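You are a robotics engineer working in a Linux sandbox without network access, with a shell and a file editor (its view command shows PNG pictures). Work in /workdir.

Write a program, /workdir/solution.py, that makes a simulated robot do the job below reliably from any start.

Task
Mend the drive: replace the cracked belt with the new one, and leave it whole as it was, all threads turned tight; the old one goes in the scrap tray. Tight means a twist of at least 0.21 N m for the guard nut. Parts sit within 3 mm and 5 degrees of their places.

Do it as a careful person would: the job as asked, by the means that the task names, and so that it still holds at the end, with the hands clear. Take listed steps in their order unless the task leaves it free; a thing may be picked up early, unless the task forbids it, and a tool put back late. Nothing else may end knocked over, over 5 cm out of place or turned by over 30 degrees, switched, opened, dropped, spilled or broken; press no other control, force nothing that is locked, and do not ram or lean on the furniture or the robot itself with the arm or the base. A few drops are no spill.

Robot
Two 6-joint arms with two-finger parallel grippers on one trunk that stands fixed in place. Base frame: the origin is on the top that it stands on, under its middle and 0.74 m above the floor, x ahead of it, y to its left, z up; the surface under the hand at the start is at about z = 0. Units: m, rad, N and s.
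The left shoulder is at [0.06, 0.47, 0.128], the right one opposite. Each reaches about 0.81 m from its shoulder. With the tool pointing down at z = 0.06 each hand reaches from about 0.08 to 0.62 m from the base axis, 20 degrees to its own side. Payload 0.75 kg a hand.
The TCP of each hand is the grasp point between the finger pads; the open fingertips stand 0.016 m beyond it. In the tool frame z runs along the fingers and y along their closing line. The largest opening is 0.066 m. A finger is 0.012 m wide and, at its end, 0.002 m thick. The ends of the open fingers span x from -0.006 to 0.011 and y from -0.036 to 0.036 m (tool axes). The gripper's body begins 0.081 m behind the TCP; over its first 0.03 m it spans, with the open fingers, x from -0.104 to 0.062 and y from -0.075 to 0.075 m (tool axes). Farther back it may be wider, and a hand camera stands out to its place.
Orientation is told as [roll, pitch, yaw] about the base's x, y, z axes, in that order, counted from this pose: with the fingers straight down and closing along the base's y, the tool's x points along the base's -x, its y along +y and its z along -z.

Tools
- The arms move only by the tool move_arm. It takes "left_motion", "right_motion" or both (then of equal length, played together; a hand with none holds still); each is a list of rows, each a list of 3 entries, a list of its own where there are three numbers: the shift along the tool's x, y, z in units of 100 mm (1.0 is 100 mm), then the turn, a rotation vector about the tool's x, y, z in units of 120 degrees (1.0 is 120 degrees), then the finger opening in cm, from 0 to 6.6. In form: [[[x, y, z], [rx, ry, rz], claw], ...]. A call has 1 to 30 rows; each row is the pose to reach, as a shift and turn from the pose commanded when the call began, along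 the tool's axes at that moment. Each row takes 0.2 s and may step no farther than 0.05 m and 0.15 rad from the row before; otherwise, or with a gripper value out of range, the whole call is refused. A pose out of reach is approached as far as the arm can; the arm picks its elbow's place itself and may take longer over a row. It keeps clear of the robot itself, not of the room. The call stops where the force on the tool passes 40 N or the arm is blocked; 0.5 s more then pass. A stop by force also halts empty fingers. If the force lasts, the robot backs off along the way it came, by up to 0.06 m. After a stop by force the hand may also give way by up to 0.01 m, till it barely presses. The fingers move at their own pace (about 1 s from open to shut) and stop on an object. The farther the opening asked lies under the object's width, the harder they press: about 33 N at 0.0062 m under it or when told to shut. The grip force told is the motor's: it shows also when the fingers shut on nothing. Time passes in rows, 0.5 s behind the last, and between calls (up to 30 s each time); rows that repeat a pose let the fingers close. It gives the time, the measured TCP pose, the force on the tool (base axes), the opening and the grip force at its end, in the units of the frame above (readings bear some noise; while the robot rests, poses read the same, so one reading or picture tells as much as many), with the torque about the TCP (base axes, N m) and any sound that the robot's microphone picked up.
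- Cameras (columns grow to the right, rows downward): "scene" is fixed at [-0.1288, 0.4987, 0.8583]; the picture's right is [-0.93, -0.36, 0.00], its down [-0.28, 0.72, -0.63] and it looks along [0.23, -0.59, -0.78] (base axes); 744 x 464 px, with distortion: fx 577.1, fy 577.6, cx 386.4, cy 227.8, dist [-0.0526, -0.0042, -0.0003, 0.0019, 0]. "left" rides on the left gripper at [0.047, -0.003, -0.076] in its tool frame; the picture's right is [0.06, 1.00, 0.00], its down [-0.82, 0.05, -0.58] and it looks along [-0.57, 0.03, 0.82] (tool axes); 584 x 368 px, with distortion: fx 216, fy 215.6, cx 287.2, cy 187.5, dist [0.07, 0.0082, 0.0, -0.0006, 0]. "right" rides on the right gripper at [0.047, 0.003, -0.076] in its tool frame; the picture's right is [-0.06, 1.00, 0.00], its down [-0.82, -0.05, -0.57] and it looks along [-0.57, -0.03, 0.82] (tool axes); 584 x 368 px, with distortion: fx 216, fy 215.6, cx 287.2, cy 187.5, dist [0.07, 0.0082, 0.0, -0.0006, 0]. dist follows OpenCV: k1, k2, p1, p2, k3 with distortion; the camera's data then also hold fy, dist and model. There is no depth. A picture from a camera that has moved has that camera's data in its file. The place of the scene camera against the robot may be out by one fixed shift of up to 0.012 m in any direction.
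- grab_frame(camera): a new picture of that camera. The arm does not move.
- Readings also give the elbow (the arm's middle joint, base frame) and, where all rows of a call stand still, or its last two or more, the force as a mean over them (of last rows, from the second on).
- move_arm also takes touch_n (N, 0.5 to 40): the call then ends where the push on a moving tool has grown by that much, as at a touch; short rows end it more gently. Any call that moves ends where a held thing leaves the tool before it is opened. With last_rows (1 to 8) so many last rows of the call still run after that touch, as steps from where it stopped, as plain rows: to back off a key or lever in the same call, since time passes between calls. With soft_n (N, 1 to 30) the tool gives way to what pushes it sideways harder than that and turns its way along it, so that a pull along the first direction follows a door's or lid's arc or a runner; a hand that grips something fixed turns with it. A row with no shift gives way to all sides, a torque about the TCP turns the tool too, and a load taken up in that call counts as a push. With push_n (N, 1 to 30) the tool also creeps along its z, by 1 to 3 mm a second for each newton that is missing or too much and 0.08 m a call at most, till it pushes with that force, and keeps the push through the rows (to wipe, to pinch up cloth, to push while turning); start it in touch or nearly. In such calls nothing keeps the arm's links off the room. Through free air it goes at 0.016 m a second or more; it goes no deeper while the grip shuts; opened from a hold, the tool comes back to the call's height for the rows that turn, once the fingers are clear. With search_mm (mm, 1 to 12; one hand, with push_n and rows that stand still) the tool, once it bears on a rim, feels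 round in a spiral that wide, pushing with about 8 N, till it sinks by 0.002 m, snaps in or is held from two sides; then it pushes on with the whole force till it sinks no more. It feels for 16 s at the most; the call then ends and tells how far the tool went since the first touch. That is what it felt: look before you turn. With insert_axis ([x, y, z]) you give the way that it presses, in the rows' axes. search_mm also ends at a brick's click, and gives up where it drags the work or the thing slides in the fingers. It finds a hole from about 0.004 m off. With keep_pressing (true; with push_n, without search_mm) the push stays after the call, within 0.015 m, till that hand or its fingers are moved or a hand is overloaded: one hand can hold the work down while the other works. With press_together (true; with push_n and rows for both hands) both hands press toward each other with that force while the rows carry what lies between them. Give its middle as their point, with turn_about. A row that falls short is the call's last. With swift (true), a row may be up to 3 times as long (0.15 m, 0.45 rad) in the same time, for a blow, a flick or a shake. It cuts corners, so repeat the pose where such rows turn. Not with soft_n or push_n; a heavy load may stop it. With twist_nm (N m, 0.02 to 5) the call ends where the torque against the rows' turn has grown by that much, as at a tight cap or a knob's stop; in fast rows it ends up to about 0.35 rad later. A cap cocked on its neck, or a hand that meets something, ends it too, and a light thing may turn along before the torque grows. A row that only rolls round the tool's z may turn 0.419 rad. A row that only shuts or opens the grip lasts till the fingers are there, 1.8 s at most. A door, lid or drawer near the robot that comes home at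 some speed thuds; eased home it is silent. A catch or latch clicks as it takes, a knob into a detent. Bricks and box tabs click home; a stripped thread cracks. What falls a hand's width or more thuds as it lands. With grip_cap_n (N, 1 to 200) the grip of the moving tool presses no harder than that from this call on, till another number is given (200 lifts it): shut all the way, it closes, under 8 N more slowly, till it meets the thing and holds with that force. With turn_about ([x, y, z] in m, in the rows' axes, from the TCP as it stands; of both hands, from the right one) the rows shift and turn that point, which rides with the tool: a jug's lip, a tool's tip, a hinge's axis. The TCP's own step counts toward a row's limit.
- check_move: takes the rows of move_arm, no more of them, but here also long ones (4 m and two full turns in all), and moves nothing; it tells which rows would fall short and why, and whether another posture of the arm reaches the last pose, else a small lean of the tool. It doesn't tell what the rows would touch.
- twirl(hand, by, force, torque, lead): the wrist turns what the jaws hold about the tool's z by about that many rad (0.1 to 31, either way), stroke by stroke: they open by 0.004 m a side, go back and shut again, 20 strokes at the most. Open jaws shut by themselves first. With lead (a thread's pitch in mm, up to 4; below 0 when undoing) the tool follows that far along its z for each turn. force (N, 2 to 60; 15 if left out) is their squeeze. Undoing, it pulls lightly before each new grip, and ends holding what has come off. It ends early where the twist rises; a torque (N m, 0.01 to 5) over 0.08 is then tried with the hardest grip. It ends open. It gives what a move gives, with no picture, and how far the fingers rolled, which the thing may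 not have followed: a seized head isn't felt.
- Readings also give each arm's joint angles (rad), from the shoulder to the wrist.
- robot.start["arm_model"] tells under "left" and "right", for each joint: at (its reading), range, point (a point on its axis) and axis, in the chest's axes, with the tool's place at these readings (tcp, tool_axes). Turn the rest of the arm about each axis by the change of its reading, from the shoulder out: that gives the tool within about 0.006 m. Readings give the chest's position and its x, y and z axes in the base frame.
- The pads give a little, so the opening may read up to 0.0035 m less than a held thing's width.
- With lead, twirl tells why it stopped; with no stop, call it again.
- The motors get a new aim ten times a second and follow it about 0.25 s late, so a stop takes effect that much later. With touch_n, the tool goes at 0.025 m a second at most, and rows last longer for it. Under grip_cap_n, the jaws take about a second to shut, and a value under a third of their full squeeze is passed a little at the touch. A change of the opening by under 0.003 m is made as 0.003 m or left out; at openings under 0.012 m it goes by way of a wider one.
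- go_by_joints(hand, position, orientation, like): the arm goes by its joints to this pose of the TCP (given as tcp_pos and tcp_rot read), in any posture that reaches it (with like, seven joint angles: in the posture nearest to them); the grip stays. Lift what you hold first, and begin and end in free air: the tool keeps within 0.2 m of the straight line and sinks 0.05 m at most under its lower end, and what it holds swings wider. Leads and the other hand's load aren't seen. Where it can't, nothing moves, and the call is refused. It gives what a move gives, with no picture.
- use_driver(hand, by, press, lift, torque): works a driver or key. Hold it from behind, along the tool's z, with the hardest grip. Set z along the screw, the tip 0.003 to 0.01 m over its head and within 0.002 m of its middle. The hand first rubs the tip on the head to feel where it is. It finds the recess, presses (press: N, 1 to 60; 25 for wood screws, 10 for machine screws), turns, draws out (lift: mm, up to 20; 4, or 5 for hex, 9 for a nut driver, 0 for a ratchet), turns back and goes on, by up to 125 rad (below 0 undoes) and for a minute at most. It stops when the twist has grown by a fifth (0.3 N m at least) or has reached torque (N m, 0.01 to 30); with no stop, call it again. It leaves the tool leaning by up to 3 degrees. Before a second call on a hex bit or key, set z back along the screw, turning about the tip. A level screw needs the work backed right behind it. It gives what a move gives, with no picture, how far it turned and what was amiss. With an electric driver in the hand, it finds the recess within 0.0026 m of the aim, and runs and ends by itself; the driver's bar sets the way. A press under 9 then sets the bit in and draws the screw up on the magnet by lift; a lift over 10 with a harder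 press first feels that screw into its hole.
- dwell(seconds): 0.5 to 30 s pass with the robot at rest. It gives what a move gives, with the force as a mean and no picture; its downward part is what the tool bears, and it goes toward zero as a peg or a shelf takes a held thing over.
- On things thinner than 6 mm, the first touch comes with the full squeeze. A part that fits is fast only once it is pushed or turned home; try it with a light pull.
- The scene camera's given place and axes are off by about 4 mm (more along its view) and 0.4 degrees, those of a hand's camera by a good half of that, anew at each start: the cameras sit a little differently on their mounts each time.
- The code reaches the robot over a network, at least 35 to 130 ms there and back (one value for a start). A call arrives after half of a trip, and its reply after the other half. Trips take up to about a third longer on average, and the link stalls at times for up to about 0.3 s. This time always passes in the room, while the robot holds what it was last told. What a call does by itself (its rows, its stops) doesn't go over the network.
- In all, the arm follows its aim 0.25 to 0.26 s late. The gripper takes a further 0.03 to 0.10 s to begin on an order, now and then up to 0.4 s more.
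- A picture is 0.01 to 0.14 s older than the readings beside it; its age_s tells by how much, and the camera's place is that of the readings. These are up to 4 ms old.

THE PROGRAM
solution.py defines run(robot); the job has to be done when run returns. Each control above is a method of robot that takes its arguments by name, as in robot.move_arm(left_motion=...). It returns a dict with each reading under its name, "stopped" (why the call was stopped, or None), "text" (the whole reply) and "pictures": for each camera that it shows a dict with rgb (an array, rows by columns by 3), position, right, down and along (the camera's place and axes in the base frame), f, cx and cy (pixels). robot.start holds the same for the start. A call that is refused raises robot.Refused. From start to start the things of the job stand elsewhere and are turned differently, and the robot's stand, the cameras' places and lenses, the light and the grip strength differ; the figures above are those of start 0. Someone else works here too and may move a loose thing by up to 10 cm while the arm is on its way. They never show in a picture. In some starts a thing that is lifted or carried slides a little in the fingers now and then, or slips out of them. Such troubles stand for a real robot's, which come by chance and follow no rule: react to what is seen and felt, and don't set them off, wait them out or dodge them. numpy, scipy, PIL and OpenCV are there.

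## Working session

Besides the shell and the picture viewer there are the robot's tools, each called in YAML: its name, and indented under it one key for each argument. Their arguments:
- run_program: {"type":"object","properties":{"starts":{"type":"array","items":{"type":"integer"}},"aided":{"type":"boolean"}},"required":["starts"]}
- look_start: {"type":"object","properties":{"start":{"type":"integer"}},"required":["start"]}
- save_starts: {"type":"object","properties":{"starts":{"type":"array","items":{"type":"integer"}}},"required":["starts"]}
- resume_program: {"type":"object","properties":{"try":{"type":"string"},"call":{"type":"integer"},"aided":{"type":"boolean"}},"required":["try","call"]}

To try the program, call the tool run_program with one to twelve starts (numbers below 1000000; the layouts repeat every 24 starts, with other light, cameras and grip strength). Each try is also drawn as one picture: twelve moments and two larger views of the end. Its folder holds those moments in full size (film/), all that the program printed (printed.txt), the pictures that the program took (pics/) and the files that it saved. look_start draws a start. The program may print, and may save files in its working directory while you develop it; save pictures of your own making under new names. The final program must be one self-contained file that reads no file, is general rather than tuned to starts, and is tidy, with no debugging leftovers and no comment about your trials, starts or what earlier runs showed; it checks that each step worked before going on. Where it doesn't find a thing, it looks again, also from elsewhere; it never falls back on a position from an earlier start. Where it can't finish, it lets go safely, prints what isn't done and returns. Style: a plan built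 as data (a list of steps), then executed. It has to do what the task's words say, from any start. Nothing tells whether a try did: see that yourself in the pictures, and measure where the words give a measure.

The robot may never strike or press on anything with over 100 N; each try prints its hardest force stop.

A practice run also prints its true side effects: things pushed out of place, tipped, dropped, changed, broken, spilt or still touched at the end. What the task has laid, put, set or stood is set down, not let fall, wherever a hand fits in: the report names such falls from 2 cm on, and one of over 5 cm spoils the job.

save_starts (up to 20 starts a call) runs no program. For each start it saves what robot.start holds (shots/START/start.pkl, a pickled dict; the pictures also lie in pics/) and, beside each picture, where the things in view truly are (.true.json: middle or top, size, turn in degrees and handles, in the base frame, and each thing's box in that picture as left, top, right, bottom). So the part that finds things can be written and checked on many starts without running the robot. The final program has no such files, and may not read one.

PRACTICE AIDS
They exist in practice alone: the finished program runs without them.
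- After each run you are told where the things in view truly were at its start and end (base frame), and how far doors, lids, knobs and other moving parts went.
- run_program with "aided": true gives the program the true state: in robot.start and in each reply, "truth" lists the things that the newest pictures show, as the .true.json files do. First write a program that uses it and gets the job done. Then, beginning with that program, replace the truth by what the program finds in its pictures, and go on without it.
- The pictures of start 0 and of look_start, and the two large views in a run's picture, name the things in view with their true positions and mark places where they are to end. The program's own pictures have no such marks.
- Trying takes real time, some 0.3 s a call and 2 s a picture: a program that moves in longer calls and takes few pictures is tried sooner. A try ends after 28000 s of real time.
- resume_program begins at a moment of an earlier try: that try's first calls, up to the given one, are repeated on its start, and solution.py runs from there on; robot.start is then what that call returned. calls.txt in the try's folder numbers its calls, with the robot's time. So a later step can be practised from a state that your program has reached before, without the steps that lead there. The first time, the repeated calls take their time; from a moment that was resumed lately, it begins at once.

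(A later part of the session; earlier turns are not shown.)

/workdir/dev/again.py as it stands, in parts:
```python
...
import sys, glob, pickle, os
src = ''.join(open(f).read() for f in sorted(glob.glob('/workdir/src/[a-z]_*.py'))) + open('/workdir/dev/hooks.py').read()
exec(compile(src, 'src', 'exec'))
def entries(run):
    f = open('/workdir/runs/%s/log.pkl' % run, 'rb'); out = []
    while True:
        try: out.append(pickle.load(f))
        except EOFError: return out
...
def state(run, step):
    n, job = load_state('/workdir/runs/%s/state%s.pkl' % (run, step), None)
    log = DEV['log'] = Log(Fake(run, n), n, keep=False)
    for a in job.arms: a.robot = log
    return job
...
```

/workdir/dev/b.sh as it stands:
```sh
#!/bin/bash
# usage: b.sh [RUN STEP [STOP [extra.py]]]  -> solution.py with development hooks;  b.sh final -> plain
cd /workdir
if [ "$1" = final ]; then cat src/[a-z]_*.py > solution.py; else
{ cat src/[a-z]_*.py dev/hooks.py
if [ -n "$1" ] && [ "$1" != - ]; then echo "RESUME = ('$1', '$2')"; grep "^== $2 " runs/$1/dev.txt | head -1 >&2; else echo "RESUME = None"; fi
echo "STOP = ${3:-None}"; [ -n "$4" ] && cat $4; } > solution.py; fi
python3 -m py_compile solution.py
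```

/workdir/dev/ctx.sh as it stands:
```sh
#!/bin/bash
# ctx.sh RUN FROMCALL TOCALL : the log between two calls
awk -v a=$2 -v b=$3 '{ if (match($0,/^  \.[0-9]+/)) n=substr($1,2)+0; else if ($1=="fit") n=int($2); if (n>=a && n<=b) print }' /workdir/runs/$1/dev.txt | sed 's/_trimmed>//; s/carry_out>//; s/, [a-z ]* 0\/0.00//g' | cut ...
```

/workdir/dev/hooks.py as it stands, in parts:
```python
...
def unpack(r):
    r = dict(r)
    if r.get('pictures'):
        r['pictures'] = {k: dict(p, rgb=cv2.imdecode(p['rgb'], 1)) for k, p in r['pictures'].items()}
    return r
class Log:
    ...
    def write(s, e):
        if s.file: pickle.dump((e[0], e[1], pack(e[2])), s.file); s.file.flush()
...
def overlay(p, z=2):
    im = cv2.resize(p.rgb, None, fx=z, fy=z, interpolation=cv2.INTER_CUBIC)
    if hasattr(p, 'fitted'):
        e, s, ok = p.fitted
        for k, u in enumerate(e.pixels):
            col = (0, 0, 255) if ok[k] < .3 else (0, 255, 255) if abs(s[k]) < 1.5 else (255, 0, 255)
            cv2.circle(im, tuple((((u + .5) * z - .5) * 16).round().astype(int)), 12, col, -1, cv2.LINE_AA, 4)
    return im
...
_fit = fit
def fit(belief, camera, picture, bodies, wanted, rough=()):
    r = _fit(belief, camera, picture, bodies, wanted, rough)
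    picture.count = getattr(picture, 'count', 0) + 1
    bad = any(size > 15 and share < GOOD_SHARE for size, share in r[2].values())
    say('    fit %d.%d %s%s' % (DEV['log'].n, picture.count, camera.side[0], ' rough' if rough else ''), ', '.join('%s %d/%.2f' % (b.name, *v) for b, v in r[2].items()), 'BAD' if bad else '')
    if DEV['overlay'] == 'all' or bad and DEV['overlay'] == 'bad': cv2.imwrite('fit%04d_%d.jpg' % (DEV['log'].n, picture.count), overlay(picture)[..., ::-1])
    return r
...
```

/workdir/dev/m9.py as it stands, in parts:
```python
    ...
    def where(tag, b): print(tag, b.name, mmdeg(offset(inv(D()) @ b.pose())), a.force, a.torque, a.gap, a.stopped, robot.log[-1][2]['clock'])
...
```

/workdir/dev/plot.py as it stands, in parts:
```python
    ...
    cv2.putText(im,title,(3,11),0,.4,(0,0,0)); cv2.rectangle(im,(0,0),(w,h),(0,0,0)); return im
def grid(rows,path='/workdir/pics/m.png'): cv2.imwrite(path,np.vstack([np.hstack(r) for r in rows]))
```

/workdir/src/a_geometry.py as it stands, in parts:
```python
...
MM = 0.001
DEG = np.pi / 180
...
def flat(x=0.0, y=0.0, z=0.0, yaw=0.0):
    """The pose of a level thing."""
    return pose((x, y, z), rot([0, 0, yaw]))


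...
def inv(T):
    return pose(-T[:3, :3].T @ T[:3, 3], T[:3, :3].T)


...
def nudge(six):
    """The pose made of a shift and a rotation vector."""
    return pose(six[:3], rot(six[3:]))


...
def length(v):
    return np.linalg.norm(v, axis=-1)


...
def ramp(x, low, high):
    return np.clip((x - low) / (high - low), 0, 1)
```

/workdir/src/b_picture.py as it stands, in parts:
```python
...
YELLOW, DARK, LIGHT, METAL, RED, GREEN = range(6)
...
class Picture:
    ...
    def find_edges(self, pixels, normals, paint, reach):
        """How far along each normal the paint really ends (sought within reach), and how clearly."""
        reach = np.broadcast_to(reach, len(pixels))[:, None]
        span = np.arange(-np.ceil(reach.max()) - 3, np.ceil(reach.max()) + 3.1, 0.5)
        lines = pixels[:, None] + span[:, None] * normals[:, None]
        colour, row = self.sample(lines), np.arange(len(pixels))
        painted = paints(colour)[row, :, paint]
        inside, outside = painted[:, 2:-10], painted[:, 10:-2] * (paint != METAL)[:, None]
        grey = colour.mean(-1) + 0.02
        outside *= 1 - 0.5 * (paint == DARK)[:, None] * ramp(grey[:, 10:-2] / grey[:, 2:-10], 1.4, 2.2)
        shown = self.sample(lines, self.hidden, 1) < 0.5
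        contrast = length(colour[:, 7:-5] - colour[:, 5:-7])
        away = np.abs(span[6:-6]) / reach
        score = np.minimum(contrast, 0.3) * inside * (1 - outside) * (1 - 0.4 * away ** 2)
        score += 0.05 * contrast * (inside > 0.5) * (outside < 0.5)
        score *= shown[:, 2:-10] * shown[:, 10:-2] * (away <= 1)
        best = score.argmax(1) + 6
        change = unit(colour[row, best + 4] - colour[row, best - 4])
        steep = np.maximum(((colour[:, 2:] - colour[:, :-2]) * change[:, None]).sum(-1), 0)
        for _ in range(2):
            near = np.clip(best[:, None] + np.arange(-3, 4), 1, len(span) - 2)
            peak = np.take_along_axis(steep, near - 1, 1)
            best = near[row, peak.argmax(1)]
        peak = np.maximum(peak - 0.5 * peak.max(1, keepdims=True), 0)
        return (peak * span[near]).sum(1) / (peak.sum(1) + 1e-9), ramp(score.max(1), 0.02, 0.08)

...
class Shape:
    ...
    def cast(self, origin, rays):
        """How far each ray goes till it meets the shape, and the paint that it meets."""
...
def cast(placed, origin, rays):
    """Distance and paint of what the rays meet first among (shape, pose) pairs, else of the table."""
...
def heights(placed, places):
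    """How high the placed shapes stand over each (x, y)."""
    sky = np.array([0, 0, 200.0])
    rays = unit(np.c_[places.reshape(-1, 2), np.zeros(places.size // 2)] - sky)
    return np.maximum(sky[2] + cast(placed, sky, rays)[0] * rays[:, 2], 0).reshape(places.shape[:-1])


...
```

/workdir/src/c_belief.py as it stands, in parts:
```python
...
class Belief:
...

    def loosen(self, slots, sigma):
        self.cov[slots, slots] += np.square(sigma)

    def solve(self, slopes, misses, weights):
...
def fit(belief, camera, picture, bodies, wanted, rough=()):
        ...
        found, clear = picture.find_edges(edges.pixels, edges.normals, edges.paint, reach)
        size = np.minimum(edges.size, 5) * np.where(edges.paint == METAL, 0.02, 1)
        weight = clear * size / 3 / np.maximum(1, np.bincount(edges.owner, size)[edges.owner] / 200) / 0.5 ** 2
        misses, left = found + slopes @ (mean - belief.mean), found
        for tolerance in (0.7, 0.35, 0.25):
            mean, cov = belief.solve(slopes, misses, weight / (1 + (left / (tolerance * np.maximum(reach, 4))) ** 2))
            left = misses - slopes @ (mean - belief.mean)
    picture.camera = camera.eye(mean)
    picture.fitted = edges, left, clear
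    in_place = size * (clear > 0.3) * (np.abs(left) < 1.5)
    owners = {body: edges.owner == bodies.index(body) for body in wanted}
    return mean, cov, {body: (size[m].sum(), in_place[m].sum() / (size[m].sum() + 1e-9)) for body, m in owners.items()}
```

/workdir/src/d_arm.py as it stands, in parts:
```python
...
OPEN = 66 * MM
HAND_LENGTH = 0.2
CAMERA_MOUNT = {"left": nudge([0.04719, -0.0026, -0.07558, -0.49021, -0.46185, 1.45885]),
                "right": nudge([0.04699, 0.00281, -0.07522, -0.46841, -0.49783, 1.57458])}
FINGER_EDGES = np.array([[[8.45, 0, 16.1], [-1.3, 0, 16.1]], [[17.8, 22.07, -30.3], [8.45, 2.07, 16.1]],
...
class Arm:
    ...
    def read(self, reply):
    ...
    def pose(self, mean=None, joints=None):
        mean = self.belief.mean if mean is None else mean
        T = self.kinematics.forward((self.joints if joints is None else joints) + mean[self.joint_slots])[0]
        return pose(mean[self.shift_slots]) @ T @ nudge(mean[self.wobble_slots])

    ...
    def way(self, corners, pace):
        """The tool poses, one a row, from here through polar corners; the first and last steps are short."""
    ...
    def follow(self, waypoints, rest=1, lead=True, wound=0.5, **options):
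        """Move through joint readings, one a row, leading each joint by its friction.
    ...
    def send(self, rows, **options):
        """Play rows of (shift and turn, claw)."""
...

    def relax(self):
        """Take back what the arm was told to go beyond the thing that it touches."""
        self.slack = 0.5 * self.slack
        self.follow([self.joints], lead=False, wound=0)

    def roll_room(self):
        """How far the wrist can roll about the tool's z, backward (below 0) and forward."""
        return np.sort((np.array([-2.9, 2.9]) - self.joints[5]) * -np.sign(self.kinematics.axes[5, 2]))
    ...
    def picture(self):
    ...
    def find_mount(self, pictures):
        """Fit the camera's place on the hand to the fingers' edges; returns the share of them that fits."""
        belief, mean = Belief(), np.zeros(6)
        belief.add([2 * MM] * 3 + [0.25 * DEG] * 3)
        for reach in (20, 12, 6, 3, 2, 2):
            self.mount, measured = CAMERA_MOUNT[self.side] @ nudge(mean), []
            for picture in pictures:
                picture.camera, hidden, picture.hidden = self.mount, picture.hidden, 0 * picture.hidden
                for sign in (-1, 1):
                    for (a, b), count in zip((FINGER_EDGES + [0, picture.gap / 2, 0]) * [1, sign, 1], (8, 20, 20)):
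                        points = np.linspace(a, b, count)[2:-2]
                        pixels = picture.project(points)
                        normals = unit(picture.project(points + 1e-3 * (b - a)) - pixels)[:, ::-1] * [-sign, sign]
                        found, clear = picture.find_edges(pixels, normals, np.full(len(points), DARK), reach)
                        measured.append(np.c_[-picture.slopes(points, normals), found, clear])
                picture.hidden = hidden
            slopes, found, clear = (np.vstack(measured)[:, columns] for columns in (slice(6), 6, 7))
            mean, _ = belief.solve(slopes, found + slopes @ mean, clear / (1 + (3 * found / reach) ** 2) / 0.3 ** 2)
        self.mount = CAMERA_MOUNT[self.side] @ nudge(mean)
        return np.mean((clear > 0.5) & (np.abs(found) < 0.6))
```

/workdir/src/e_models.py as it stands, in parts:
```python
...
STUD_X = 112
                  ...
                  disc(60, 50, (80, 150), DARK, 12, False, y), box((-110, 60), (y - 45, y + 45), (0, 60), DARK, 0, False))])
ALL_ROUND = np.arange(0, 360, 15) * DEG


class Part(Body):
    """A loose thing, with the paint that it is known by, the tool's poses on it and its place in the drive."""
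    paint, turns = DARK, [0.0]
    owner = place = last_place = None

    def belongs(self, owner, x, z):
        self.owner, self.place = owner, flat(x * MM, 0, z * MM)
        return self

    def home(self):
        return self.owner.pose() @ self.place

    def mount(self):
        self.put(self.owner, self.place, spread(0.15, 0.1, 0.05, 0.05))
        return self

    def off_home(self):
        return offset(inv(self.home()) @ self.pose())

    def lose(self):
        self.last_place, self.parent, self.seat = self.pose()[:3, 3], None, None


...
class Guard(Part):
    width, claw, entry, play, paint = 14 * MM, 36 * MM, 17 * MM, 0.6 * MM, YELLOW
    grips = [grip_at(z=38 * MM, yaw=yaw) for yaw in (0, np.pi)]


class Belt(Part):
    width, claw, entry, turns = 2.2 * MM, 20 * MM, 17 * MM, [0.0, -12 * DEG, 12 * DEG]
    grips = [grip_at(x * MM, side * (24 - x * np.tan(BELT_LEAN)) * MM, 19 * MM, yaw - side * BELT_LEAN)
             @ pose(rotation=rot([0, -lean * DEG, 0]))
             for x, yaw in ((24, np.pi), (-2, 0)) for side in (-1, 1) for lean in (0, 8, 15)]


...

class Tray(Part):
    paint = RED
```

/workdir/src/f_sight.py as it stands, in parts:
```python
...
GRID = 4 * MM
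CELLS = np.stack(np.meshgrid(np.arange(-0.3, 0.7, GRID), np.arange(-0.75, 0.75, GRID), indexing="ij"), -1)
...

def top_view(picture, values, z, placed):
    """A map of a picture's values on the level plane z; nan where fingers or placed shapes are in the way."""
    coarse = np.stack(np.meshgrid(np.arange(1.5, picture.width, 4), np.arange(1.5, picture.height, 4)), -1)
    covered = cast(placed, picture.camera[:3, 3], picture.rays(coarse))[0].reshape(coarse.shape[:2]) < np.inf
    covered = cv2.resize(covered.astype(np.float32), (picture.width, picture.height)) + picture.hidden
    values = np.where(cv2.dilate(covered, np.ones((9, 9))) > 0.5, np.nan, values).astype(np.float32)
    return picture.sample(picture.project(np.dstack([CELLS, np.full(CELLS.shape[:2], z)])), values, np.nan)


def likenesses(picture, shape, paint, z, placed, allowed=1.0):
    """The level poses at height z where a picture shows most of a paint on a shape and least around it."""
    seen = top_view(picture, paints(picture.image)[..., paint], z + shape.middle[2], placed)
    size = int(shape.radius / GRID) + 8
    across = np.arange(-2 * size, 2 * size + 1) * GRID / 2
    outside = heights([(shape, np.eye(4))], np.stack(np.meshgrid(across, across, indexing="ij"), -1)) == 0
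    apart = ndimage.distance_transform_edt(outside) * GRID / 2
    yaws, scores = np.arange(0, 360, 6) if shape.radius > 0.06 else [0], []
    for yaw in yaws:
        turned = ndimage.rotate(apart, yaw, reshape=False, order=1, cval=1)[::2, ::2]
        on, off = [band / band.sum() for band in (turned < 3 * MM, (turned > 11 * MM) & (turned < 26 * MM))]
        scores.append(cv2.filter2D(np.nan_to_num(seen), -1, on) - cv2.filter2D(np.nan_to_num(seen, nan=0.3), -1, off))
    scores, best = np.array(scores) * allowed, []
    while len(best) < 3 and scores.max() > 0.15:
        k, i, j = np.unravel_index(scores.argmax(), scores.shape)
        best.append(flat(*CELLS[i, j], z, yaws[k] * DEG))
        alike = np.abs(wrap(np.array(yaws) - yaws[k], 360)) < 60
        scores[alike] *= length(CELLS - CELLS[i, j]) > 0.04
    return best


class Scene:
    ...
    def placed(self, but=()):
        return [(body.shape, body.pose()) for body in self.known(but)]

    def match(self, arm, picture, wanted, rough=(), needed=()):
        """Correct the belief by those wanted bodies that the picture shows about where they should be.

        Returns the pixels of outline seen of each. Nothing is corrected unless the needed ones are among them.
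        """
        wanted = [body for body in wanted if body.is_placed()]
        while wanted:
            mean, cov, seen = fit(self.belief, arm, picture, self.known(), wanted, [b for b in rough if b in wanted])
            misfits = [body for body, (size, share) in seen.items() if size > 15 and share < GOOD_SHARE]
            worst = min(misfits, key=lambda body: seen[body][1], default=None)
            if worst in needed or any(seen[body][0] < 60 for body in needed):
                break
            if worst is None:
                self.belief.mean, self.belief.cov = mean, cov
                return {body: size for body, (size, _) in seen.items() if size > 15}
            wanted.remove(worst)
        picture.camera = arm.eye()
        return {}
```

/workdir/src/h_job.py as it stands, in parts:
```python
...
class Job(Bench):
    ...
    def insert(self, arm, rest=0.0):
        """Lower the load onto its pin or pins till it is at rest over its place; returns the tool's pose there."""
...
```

```bash
cd /workdir && dev/ctx.sh 021_start15 146 160 170; dev/ctx.sh 021_start12 340 376 170; dev/ctx.sh 021_start7 192 201 170
```

```text
  .146 356s take>lift l rows 8 [129.5 153.4 115.2] F [-0.4, 1.1, -4.1] Tz -0.01 gap 22.4 !! heard: pop
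  .147 357s take>lift l rows 3 [129.6 153.7 133.2] F [0.7, -0.3, -3.2] Tz -0.01 gap 22.4 
    fit 148.1 l large flange 275/0.95, drive 7/0.93, small flange 76/0.98, cracked belt 132/1.00 
    look True arm [ 0.1  0.2  0.4 -0.1  0.   0.2] large flange err[1.1 1.2 0.2] 0.0 tilt 0/1.4 off[ 0.2  0.  40.2 -0.4 -1.4 14.9]
== 05t taken (call 148)
  .149 365s set_down>travel l rows 15 [366.8 361.8 309.5] F [-4.9, 1.1, -5.7] Tz 0.05 gap 22.4 
  .150 369s set_down>travel l rows 14 [439.1 498.5  49. ] F [1.7, 0.2, 2.3] Tz 0.0 gap 22.4 
    fit 151.1 l large flange 274/1.00 
    look True arm [0. 0. 0. 0. 0. 0.] large flange err[ 4.5 -0.3  2.7] 0.0 tilt 3/3.3
  .152 371s park>set_down l rows 6 [438.1 496.6  22.3] F [1.4, 0.4, 1.6] Tz 0.02 gap 22.4 
  .153 372s set_down>sink l rows 3 [438.7 496.1  21.4] F [-3.5, -0.5, 17.9] Tz 0.01 gap 22.4 
  .154 373s let_go>relax l rows 2 [438.8 496.1  21.5] F [1.0, 1.5, 13.4] Tz 0.0 gap 22.4 
  .155 374s open_and_rise>set_claw l rows 1 [438.  495.1  19.9] F [1.9, -0.3, 2.0] Tz 0.01 gap 39.5 
  .156 376s let_go>open_and_rise l rows 7 [436.  495.1  49.7] F [0.0, 0.6, -4.4] Tz -0.01 gap 39.5 
    fit 157.1 l large flange 271/1.00 
    look True arm [ 0.2  0.1 -1.8 -0.   0.2 -0. ] large flange err[5.  0.4 0. ] 0.0 tilt 0/0.0
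   cpu 8.2
== 06 take off the small flange (call 157, 376 s)
  .158 383s reach_for>travel l rows 16 [411.1 273.5 307.5] F [-6.6, 4.5, -4.9] Tz -0.01 gap 39.5 
  .159 387s reach_for>travel l rows 15 [129.6  43.6 123.9] F [0.6, -1.5, 2.6] Tz 0.04 gap 39.5 
    fit 160.1 l small flange 217/0.97, drive 7/0.64, cracked belt 221/1.00 
    look True arm [-0.2 -0.1  1.8 -0.6  0.   0. ] small flange err[ 0.1  0.5 -0. ] 0.0 tilt 0/0.1 off[ 0.4 -0.  -0.  -0.   0.1 -0. ]
  .340 611s insert>sink r rows 3 [ 125.8 -145.1  147.9] F [0.1, 1.0, -0.1] Tz 0.01 gap 13.5 
  .341 612s insert>sink r rows 3 [ 126.5 -144.9  146. ] F [-0.5, -1.6, 15.2] Tz 0.11 gap 13.5 
    fit 342.1 r guard 504/0.94 
    look True arm [0. 0. 0. 0. 0. 0.] guard err[-0.8 -4.   0.5] -0.0 tilt 0/0.3 off[ 3.  -1.6 17.5 -0.3 -0.  -0.3]
  .343 614s insert>relax r rows 2 [ 126.6 -144.7  146.1] F [-1.6, -6.5, 0.5] Tz 0.1 gap 13.5 
  .344 615s fit_guard>insert r rows 3 [ 127.9 -142.   155.5] F [-0.4, -1.0, -6.4] Tz -0.02 gap 13.5 
    fit 345.1 r guard 504/0.93 
    look True arm [0. 0. 0. 0. 0. 0.] guard err[-1.4 -3.9  1. ] 0.5 tilt 0/0.3 off[ 6.1 -3.  27.  -0.3 -0.1 -0.7]
  .346 617s fit_guard>insert r rows 3 [ 126.8 -146.3  146.9] F [2.3, 4.7, -1.3] Tz -0.08 gap 13.5 
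  .347 618s trim r rows 2 [ 125.8 -147.1  146.3] F [1.2, 5.7, -3.7] Tz -0.03 gap 13.5 
  .348 619s trim r rows 2 [ 124.  -148.9  147.2] F [0.6, 6.1, -2.0] Tz 0.0 gap 13.5 
  .349 620s trim r rows 2 [ 124.3 -149.1  147.4] F [0.3, 3.9, -3.9] Tz 0.03 gap 13.5 
  .350 621s trim r rows 2 [ 125.  -149.2  147.4] F [0.0, 1.8, -4.8] Tz -0.03 gap 13.5 
  .351 622s trim r rows 2 [ 125.1 -149.3  148.8] F [0.3, 2.2, -4.9] Tz 0.01 gap 13.5 
  .352 623s trim r rows 2 [ 125.1 -149.1  149.1] F [-0.4, 2.3, -4.8] Tz -0.02 gap 13.5 
  .353 624s trim r rows 2 [ 126.3 -148.5  150.3] F [0.1, -0.1, -5.8] Tz -0.01 gap 13.5 
  .354 624s trim r rows 2 [ 126.1 -146.5  153.5] F [0.4, -1.8, -4.9] Tz 0.01 gap 13.5 
  .355 626s trim r rows 2 [ 125.2 -145.2  153. ] F [-0.4, 4.2, -2.0] Tz 0.01 gap 13.5 
  .356 626s trim r rows 2 [ 124.8 -147.7  149.8] F [2.0, 4.2, -2.0] Tz 0.04 gap 13.5 
    trim False [ 1.7  1.6 -2.5 -0.4 -0.1 -0.3] -> [-0.3  0.2  0.4  0.4 -0.2  0.2]
    fit 357.1 r guard 500/0.89 
    look True arm [0. 0. 0. 0. 0. 0.] guard err[-0.5 -3.7  1.4] 0.4 tilt 1/0.5 off[ 0.4  0.1 21.4 -0.3 -0.5  0.2]
  .358 628s insert>sink r rows 3 [ 123.9 -147.4  149.4] F [-0.8, 0.3, -1.2] Tz -0.02 gap 13.5 
  .359 629s insert>sink r rows 3 [ 124.2 -146.2  148.4] F [0.0, 0.1, -0.4] Tz 0.02 gap 13.5 
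  .360 630s insert>sink r rows 3 [ 124.3 -146.   146.6] F [-0.1, 0.2, 2.0] Tz -0.03 gap 13.5 
  .361 632s insert>sink r rows 3 [ 124.3 -145.9  146.2] F [-1.4, -2.8, 17.3] Tz 0.0 gap 13.5 
    fit 362.1 r guard 497/0.94 
    look True arm [0. 0. 0. 0. 0. 0.] guard err[-1.1 -3.7  0.6] -0.0 tilt 0/0.4 off[ 2.2  0.7 17.6 -0.3 -0.1 -0.3]
  .363 633s insert>relax r rows 2 [ 124.4 -145.9  146.4] F [-0.6, -0.4, -3.8] Tz 0.03 gap 13.5 
  .364 634s fit_guard>insert r rows 3 [ 124.7 -144.   156.3] F [0.8, -0.2, -5.7] Tz 0.0 gap 13.5 
    fit 365.1 r guard 498/0.94 
    look True arm [0. 0. 0. 0. 0. 0.] guard err[-0.7 -3.6  0.7] 0.6 tilt 0/0.3 off[ 4.3  0.3 27.7 -0.3 -0.1 -0.6]
  .366 636s fit_guard>insert r rows 3 [ 123.1 -149.2  149. ] F [1.0, 6.2, -2.7] Tz 0.0 gap 13.5 
  .367 637s trim r rows 2 [ 123.2 -149.3  149.1] F [0.1, 3.0, -3.3] Tz 0.02 gap 13.5 
  .368 638s trim r rows 2 [ 123.6 -149.5  149.2] F [0.1, 2.0, -3.6] Tz -0.01 gap 13.5 
  .369 639s trim r rows 2 [ 123.7 -149.4  149.4] F [-0.7, -0.8, -5.1] Tz -0.04 gap 13.5 
  .370 640s trim r rows 2 [ 124.2 -147.1  151.9] F [0.0, -2.2, -5.4] Tz 0.03 gap 13.5 
  .371 641s trim r rows 2 [ 123.5 -147.2  152. ] F [0.5, -0.7, -3.6] Tz 0.0 gap 13.5 
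  .372 642s trim r rows 2 [ 123.5 -147.2  152. ] F [0.1, 0.5, -2.7] Tz 0.01 gap 13.5 
  .373 643s trim r rows 2 [ 122.8 -147.1  151.9] F [0.3, 1.6, -2.3] Tz -0.01 gap 13.5 
  .374 644s trim r rows 2 [ 124.  -148.2  151.3] F [-0.1, 0.6, -1.0] Tz -0.02 gap 13.5 
    trim True [-0.6 -1.1 -0.5  0.1 -0.2 -0.1] -> [ 0.3 -0.   1.7  0.4  0.1  0. ]
    fit 375.1 r guard 497/0.94 
    look True arm [0. 0. 0. 0. 0. 0.] guard err[-1.5 -3.8  0.7] 0.2 tilt 0/0.4 off[ 0.2  1.3 22.7  0.1 -0.4  0. ]
  .376 646s insert>sink r rows 3 [ 124.  -147.5  150.1] F [0.5, -1.2, -2.6] Tz -0.01 gap 13.5 
  .192 423s set_down>travel l rows 15 [ 32.7 238.5  83.5] F [0.2, -4.7, 0.7] Tz -0.01 gap 2.1 
    fit 193.1 l cracked belt 317/1.00 
    look True arm [0. 0. 0. 0. 0. 0.] cracked belt err[-2.  -1.4  3.7] -0.8 tilt 1/1.0
    fit 194.1 l scrap tray 341/0.99 
    look True arm [ 1.1  0.4 -0.8 -0.1 -0.1  0.1] scrap tray err[ 0.1  1.2 -0.5] -0.4 tilt 0/0.0
  .195 426s scrap>set_down l rows 9 [ 29.2 238.2  33.4] F [-0.4, -0.3, 3.5] Tz 0.0 gap 2.1 
  .196 427s set_down>sink l rows 3 [ 30.1 239.2  29.5] F [-0.8, 1.0, 4.0] Tz -0.01 gap 2.1 
  .197 428s set_down>sink l rows 3 [ 30.  238.6  29.4] F [0.5, 4.3, 12.5] Tz -0.01 gap 2.1 
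  .198 429s let_go>relax l rows 2 [ 30.1 238.6  29.2] F [-1.5, 2.2, 13.7] Tz 0.03 gap 2.1 
  .199 430s open_and_rise>set_claw l rows 1 [ 30.3 237.6  29.6] F [-0.7, -3.6, 4.8] Tz -0.03 gap 19.9 
  .200 432s let_go>open_and_rise l rows 7 [ 33.  239.3  62.6] F [0.7, -1.2, -4.9] Tz -0.01 gap 20.1 
    fit 201.1 l cracked belt 397/0.97, drive 8/0.08 
    look True arm [-0.5 -0.5 -1.2  0.4  0.1 -0. ] cracked belt err[-1.1 -2.2 -0.5] -1.3 tilt 0/0.0
   cpu 6.9
== 08 fit the new belt (call 201, 432 s)
```

```bash
cd /workdir && cat dev/maps.py; for s in 1 3 5 9 11 15 2 4 6 7 12 13; do echo -n "start $s: "; grep "park>set_down" runs/021_start$s/dev.txt | sed 's/.*rows [0-9]* \[\([^]]*\)\].*/\1/' | awk '{printf "(%d,%d) ", $1,$2}'; echo; done
```

```text
import json,glob,numpy as np,cv2,pickle
S=420
def things(i):
    T={}
    for f in sorted(glob.glob(f'shots/{i}/pics/000_*.true.json')):
        for t in json.load(open(f))['things']:
            if 'centre' in t: T[(t['name'],tuple(t['centre']))]=t
    return list(T.values())
tiles=[]
for i in range(24):
    im=np.full((int(1.0*S),int(1.4*S),3),255,np.uint8)
    P=lambda x,y:(int((0.7-y)*S),int((0.62-x)*S))
    for y in(.47,-.47):
        cv2.circle(im,P(.06,y),int(.105*S),(0,0,0),1)
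        for r in (.2,.45): cv2.circle(im,P(.06,y),int(r*S),(220,220,220),1)
    cv2.circle(im,P(0,0),int(.045*S),(0,0,0),1)
    s=''
    for t in things(i):
        a=np.radians(t['yaw']);R=np.array([[np.cos(a),-np.sin(a)],[np.sin(a),np.cos(a)]])
        c=np.array([[1,1],[1,-1],[-1,-1],[-1,1]])*t['size'][:2]/2@R.T+t['centre'][:2]
        col={'new belt':(0,160,0),'belt guard':(0,200,230),'scrap tray':(0,0,220),'leaflet':(200,0,0)}.get(t['name'],(99,99,99))
        cv2.polylines(im,[np.array([P(*p) for p in c])],True,col,2)
        if t['name']=='leaflet': cv2.line(im,P(*c[1]),P(*c[2]),(255,0,255),2)
        if t['name']=='new belt': cv2.circle(im,P(*(c[0]+c[1])/2),3,col,-1)
        if t['name'] not in('guard nut',): s+=' | %s %s %d'%(t['name'],t['centre'][:2],t['yaw'])
    print(i,s)
    cv2.putText(im,str(i),(5,25),0,1,(0,0,0),2); cv2.rectangle(im,(0,0),im.shape[1::-1],(0,0,0),1)
    tiles.append(cv2.resize(im,None,fx=.8,fy=.8,interpolation=cv2.INTER_AREA))
cv2.imwrite('pics/m.png',np.vstack([np.hstack(tiles[k:k+4]) for k in range(0,24,4)]))
start 1: (279,476) (172,326) (7,216) (401,533) (225,603) 
start 3: (300,483) (373,508) (0,196) (456,506) (229,617) 
start 5: (-20,174) (-18,258) (239,101) (213,313) (284,477) 
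start 9: (268,358) (198,325) (-3,218) (355,371) (231,246) 
start 11: (-16,174) (238,305) (263,105) (6,259) (282,446) 
start 15: (218,318) (284,461) (11,199) (438,496) (220,612) 
start 2: (273,-323) (30,-185) (308,-125) (55,-267) (67,-100) 
start 4: (272,-323) (318,-125) (54,-200) (304,-209) (199,-321) 
start 6: (-33,-220) (-42,-160) (251,-147) (233,-350) (14,-269) 
start 7: (231,-327) (-1,-245) (255,-152) (19,-173) (254,-400) 
start 12: (274,-250) (274,-174) (6,-188) (251,-333) (262,-429) 
start 13: (276,-321) (321,-109) (11,-212) (309,-215) (301,-393) 
```

```bash
cd /workdir && cat > dev/park.py <<'E'
import sys; sys.path.insert(0,'/workdir/dev')
from again import *
tiles=[]
for run in sys.argv[1:]:
    job=state(run,'07')
    solid=heights(job.placed(),CELLS)
    im=np.zeros(CELLS.shape[:2]+(3,),np.uint8); im[job.blank>0]=(230,230,230)
    im[job.clutter>0]=np.c_[job.clutter[job.clutter>0]/0.28*200+50,0*job.clutter[job.clutter>0],0*job.clutter[job.clutter>0]]
    im[solid>0]=np.c_[0*solid[solid>0],np.clip(80+solid[solid>0]*1200,0,255),0*solid[solid>0]]
    im=cv2.resize(im[::-1,::-1],None,fx=2,fy=2,interpolation=0)
    P=lambda x,y:(int((0.75-y)/GRID*2),int((0.7-x)/GRID*2))
    for t in job.arms[0].robot.truth+unpack(entries(run)[0][2])['truth']:
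        if t['name']=='leaflet':
            a=np.radians(t['yaw']);R=np.array([[np.cos(a),-np.sin(a)],[np.sin(a),np.cos(a)]])
            c=np.array([[1,1],[1,-1],[-1,-1],[-1,1]])*t['size'][:2]/2@R.T+t['centre'][:2]
            cv2.polylines(im,[np.array([P(*p) for p in c])],True,(0,0,255),1)
    cv2.putText(im,run,(5,20),0,.6,(0,255,255),1); tiles.append(im)
while len(tiles)%2: tiles.append(0*tiles[0])
cv2.imwrite('/workdir/pics/m.png',np.vstack([np.hstack(tiles[k:k+2]) for k in range(0,len(tiles),2)]))
E
python3 dev/park.py 021_start{15,1,3,9}
```

```text
(no output)
```

View /workdir/pics/m.png

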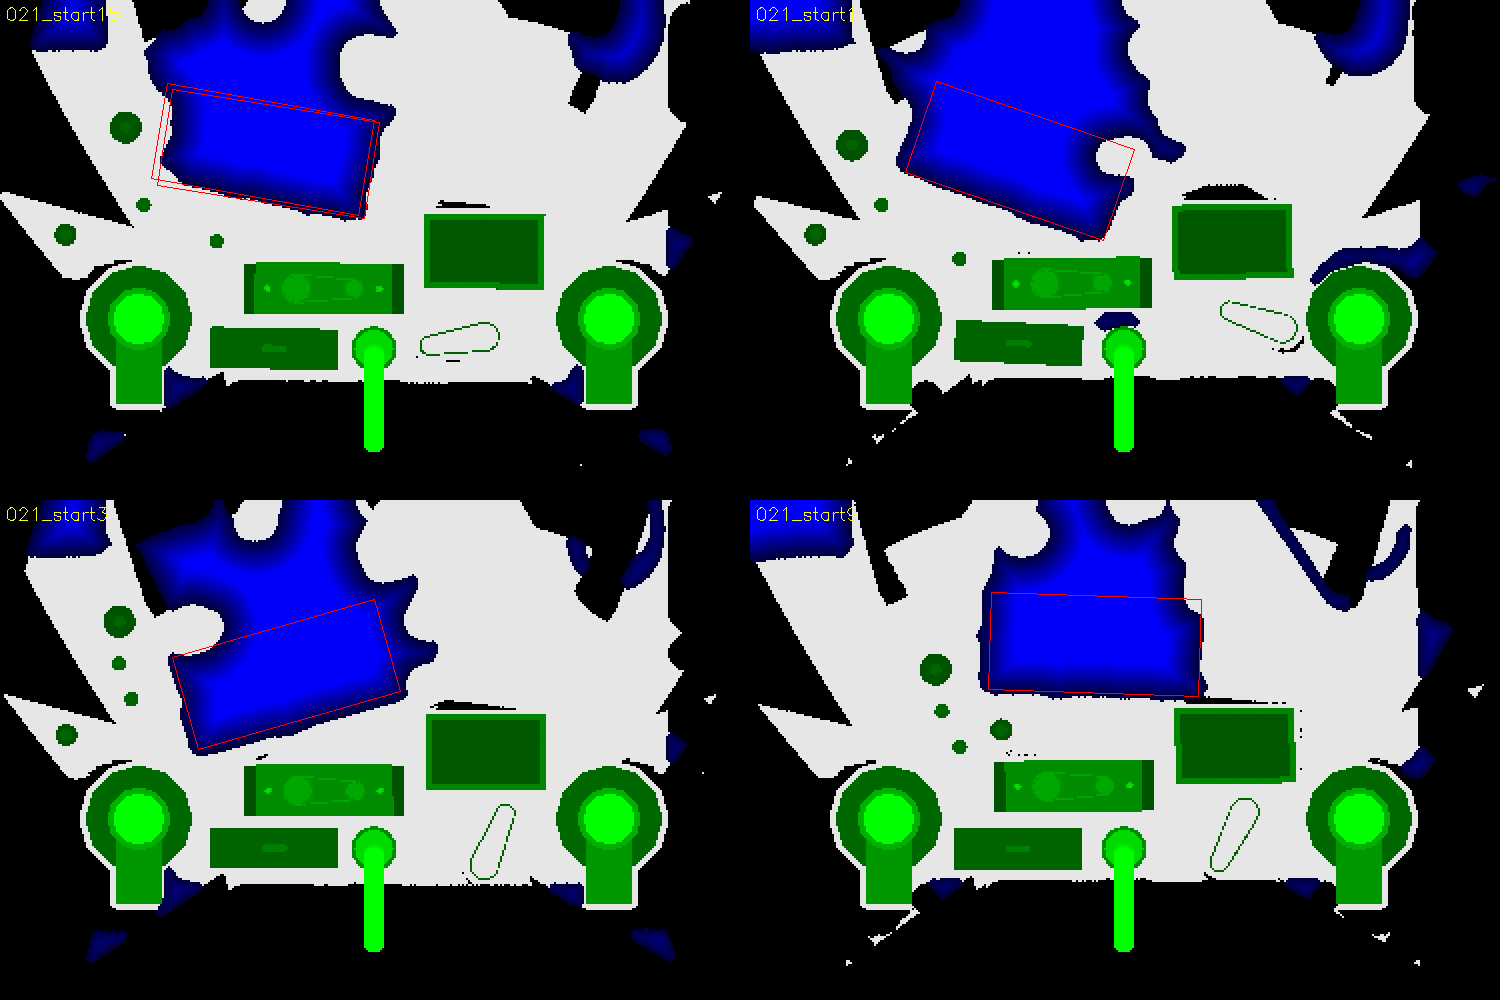

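```bash
cd /workdir && cp -r src src_v1 && python3 - <<'E'
import re
def sub(path, old, new, count=1):
    s=open(path).read()
    assert s.count(old)>=1, (path, old)
    assert count!=1 or s.count(old)==1, (path, old, s.count(old))
    open(path,'w').write(s.replace(old,new))

# ---- pictures
p='src/b_picture.py'
sub(p,'''        """How far along each normal the paint really ends (sought within reach), and how clearly."""''',
'''        """How far along each normal the paint really ends (sought within reach), how clearly, and where it is
        lost in shadow.
        """''')
sub(p,'''        return (peak * span[near]).sum(1) / (peak.sum(1) + 1e-9), ramp(score.max(1), 0.02, 0.08)''',
'''        shadowed = (paint == DARK) & (painted[:, np.abs(span) < 3.1].min(1) > 0.5)
        return (peak * span[near]).sum(1) / (peak.sum(1) + 1e-9), ramp(score.max(1), 0.02, 0.08), shadowed''')

# ---- belief
p='src/c_belief.py'
sub(p,'''    def loosen(self, slots, sigma):
        self.cov[slots, slots] += np.square(sigma)
''','''    def loosen(self, slots, axes):
        self.cov = self.cov.copy()
        self.cov[np.ix_(slots, slots)] += axes @ axes.T
''')
sub(p,'found, clear = picture.find_edges(','found, clear, shadowed = picture.find_edges(')
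sub(p,'''    picture.fitted = edges, left, clear
    in_place = size * (clear > 0.3) * (np.abs(left) < 1.5)
    owners = {body: edges.owner == bodies.index(body) for body in wanted}
    return mean, cov, {body: (size[m].sum(), in_place[m].sum() / (size[m].sum() + 1e-9)) for body, m in owners.items()}''',
'''    in_place = (clear > 0.3) & (np.abs(left) < 1.5)
    counted = size * np.where(shadowed & ~in_place, 0.25, 1)
    owners = {body: edges.owner == bodies.index(body) for body in wanted}
    return mean, cov, {body: (size[own].sum(), counted[own & in_place].sum() / (counted[own].sum() + 1e-9))
                       for body, own in owners.items()}''')

# ---- arm
p='src/d_arm.py'
sub(p,'''                        found, clear = picture.find_edges(''','''                        found, clear, _ = picture.find_edges(''')
sub(p,'''    def relax(self):
        """Take back what the arm was told to go beyond the thing that it touches."""
        self.slack = 0.5 * self.slack
        self.follow([self.joints], lead=False, wound=0)
''','''    def relax(self):
        """Give way to the force on the tool till little of it is left."""
        for _ in range(3):
            if length(self.force) > 5:
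                self.send([(np.r_[GIVE * self.force @ self.pose()[:3, :3], 0, 0, 0], self.claw)] * 2)
        self.slack, self.owed = np.zeros(6), np.zeros(6)
''')
sub(p,'HAND_LENGTH = 0.2\n','HAND_LENGTH = 0.2\nGIVE = 0.2 * MM\n')
sub('dev/hooks.py','''    r = _fit(belief, camera, picture, bodies, wanted, rough)
''','''    def watch(frame, event, arg):
        if event == 'return' and frame.f_code is _fit.__code__ and 'in_place' in frame.f_locals:
            v = frame.f_locals; picture.fitted = v['edges'], v['left'], v['clear'], v['shadowed']
    sys.setprofile(watch)
    try: r = _fit(belief, camera, picture, bodies, wanted, rough)
    finally: sys.setprofile(None)
''')
sub('dev/hooks.py','''        e, s, ok = p.fitted
        for k, u in enumerate(e.pixels):
            col = (0, 0, 255) if ok[k] < .3 else (0, 255, 255) if abs(s[k]) < 1.5 else (255, 0, 255)''',
'''        e, s, ok, sh = p.fitted
        for k, u in enumerate(e.pixels):
            col = (0, 255, 255) if ok[k] > .3 and abs(s[k]) < 1.5 else (255, 255, 0) if sh[k] else (0, 0, 255) if ok[k] < .3 else (255, 0, 255)''')
E
grep -n "setprofile" dev/hooks.py
```

```text
64:    sys.setprofile(watch)
66:    finally: sys.setprofile(None)
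```

```bash
cd /workdir && python3 - <<'E'
s=open('dev/hooks.py').read()
a=s.index('    def watch(frame'); b=s.index('    picture.count = getattr')
s=s[:a]+'    r = _fit(belief, camera, picture, bodies, wanted, rough)\n'+s[b:]
open('dev/hooks.py','w').write(s)
open('dev/src.sh','w').write('''#!/bin/bash
cat /workdir/src/[a-z]_*.py | sed 's/^    in_place = (clear/    picture.fitted = edges, left, clear, shadowed; in_place = (clear/'; cat /workdir/dev/hooks.py
''')
s=open('dev/b.sh').read().replace('{ cat src/[a-z]_*.py dev/hooks.py','{ dev/src.sh'); open('dev/b.sh','w').write(s)
s=open('dev/again.py').read()
s=s.replace("src = ''.join(open(f).read() for f in sorted(glob.glob('/workdir/src/[a-z]_*.py'))) + open('/workdir/dev/hooks.py').read()","src = os.popen('/workdir/dev/src.sh').read()")
open('dev/again.py','w').write(s)

def sub(path, old, new, count=1):
    s=open(path).read()
    assert s.count(old)==1, (path, old, s.count(old))
    open(path,'w').write(s.replace(old,new))

# ---- models
p='src/e_models.py'
sub(p,'''ALL_ROUND = np.arange(0, 360, 15) * DEG
''','''ALL_ROUND = np.arange(0, 360, 15) * DEG
PADS = flat(z=8 * MM)
IN_HAND = np.array([1 * MM, 0.3 * MM, 1 * MM, 0.8 * DEG, 3 * DEG, 0.8 * DEG])
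''')
sub(p,'''    """A loose thing, with the paint that it is known by, the tool's poses on it and its place in the drive."""
    paint, turns = DARK, [0.0]
''','''    """A loose thing.

    It is known by its paint, and held across its width by the tool at one of grips, spun by one of turns and first
    opened to claw. It meets its pins at entry over its place and has play on them; its ends lie span from its middle.
    """
    paint, turns, span = DARK, [0.0], 0.0
''')
sub(p,'''    def lose(self):
''','''    def over_home(self):
        """How high the part's higher end is over its place."""
        return self.off_home()[2] + self.span * abs(self.off_home()[4])

    def doubt(self, sigma):
        """The standard deviations of a pose without the turn, where the part is round."""
        return sigma * [1, 1, 1, 1, 1, self.span > 0]

    def slide(self, scale, lean=0.0):
        """Allow for a slide between the pads, starting from a guessed lean."""
        pads = inv(self.seat) @ PADS
        self.seat = self.seat @ pads @ nudge([0, 0, 0, 0, lean, 0]) @ inv(pads)
        R, point = pads[:3, :3], pads[:3, 3]
        axes = np.block([[R, np.cross(point, R.T).T], [0 * R, R]])
        self.belief.loosen(self.slots, axes * self.doubt(scale * IN_HAND))

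    def lose(self):
''')
sub(p,'''    width, claw, entry, play, paint = 14 * MM, 36 * MM, 17 * MM, 0.6 * MM, YELLOW''',
'''    width, claw, entry, play, span, paint = 14 * MM, 36 * MM, 17 * MM, 0.6 * MM, STUD_X * MM, YELLOW''')
sub(p,'''    width, claw, entry, turns = 2.2 * MM, 20 * MM, 17 * MM, [0.0, -12 * DEG, 12 * DEG]''',
'''    width, claw, entry, span, turns = 2.2 * MM, 20 * MM, 17 * MM, 80 * MM, [0.0, -12 * DEG, 12 * DEG]''')
sub(p,'''class Tray(Part):
    paint = RED''','''class Tray(Part):
    span, paint = 120 * MM, RED''')

# ---- sight
p='src/f_sight.py'
sub(p,'''def top_view(picture, values, z, placed):
    """A map of a picture's values on the level plane z; nan where fingers or placed shapes are in the way."""
    coarse = np.stack(np.meshgrid(np.arange(1.5, picture.width, 4), np.arange(1.5, picture.height, 4)), -1)
    covered = cast(placed, picture.camera[:3, 3], picture.rays(coarse))[0].reshape(coarse.shape[:2]) < np.inf
    covered = cv2.resize(covered.astype(np.float32), (picture.width, picture.height)) + picture.hidden
''','''def top_view(picture, values, z, placed, paint=None):
    """A map of a picture's values on the level plane z.

    It is nan where the fingers or placed shapes show, but for what lies under the plane and has another paint.
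    """
    coarse = np.stack(np.meshgrid(np.arange(1.5, picture.width, 4), np.arange(1.5, picture.height, 4)), -1)
    eye, rays = picture.camera[:3, 3], picture.rays(coarse)
    distance, painted = cast(placed, eye, rays)
    covered = np.isfinite(distance) & ((eye[2] + distance * rays[:, 2] > z) | (painted == paint))
    covered = cv2.resize(np.float32(covered).reshape(coarse.shape[:2]), picture.rgb.shape[1::-1]) + picture.hidden
''')
sub(p,'''z + shape.middle[2], placed)''','''z + shape.middle[2], placed, paint)''')
sub(p,'''        Returns the pixels of outline seen of each. Nothing is corrected unless the needed ones are among them.''',
'''        Returns the share of the outline found of each. Nothing is corrected unless the needed ones are among them.''')
sub(p,'''seen[body][0] < 60 for''','''seen[body][0] < 40 for''')
sub(p,'''                return {body: size for body, (size, _) in seen.items() if size > 15}''','''                return {body: share for body, (size, share) in seen.items() if size > 15}''')
E
chmod +x dev/src.sh
```

```text
(no output)
```

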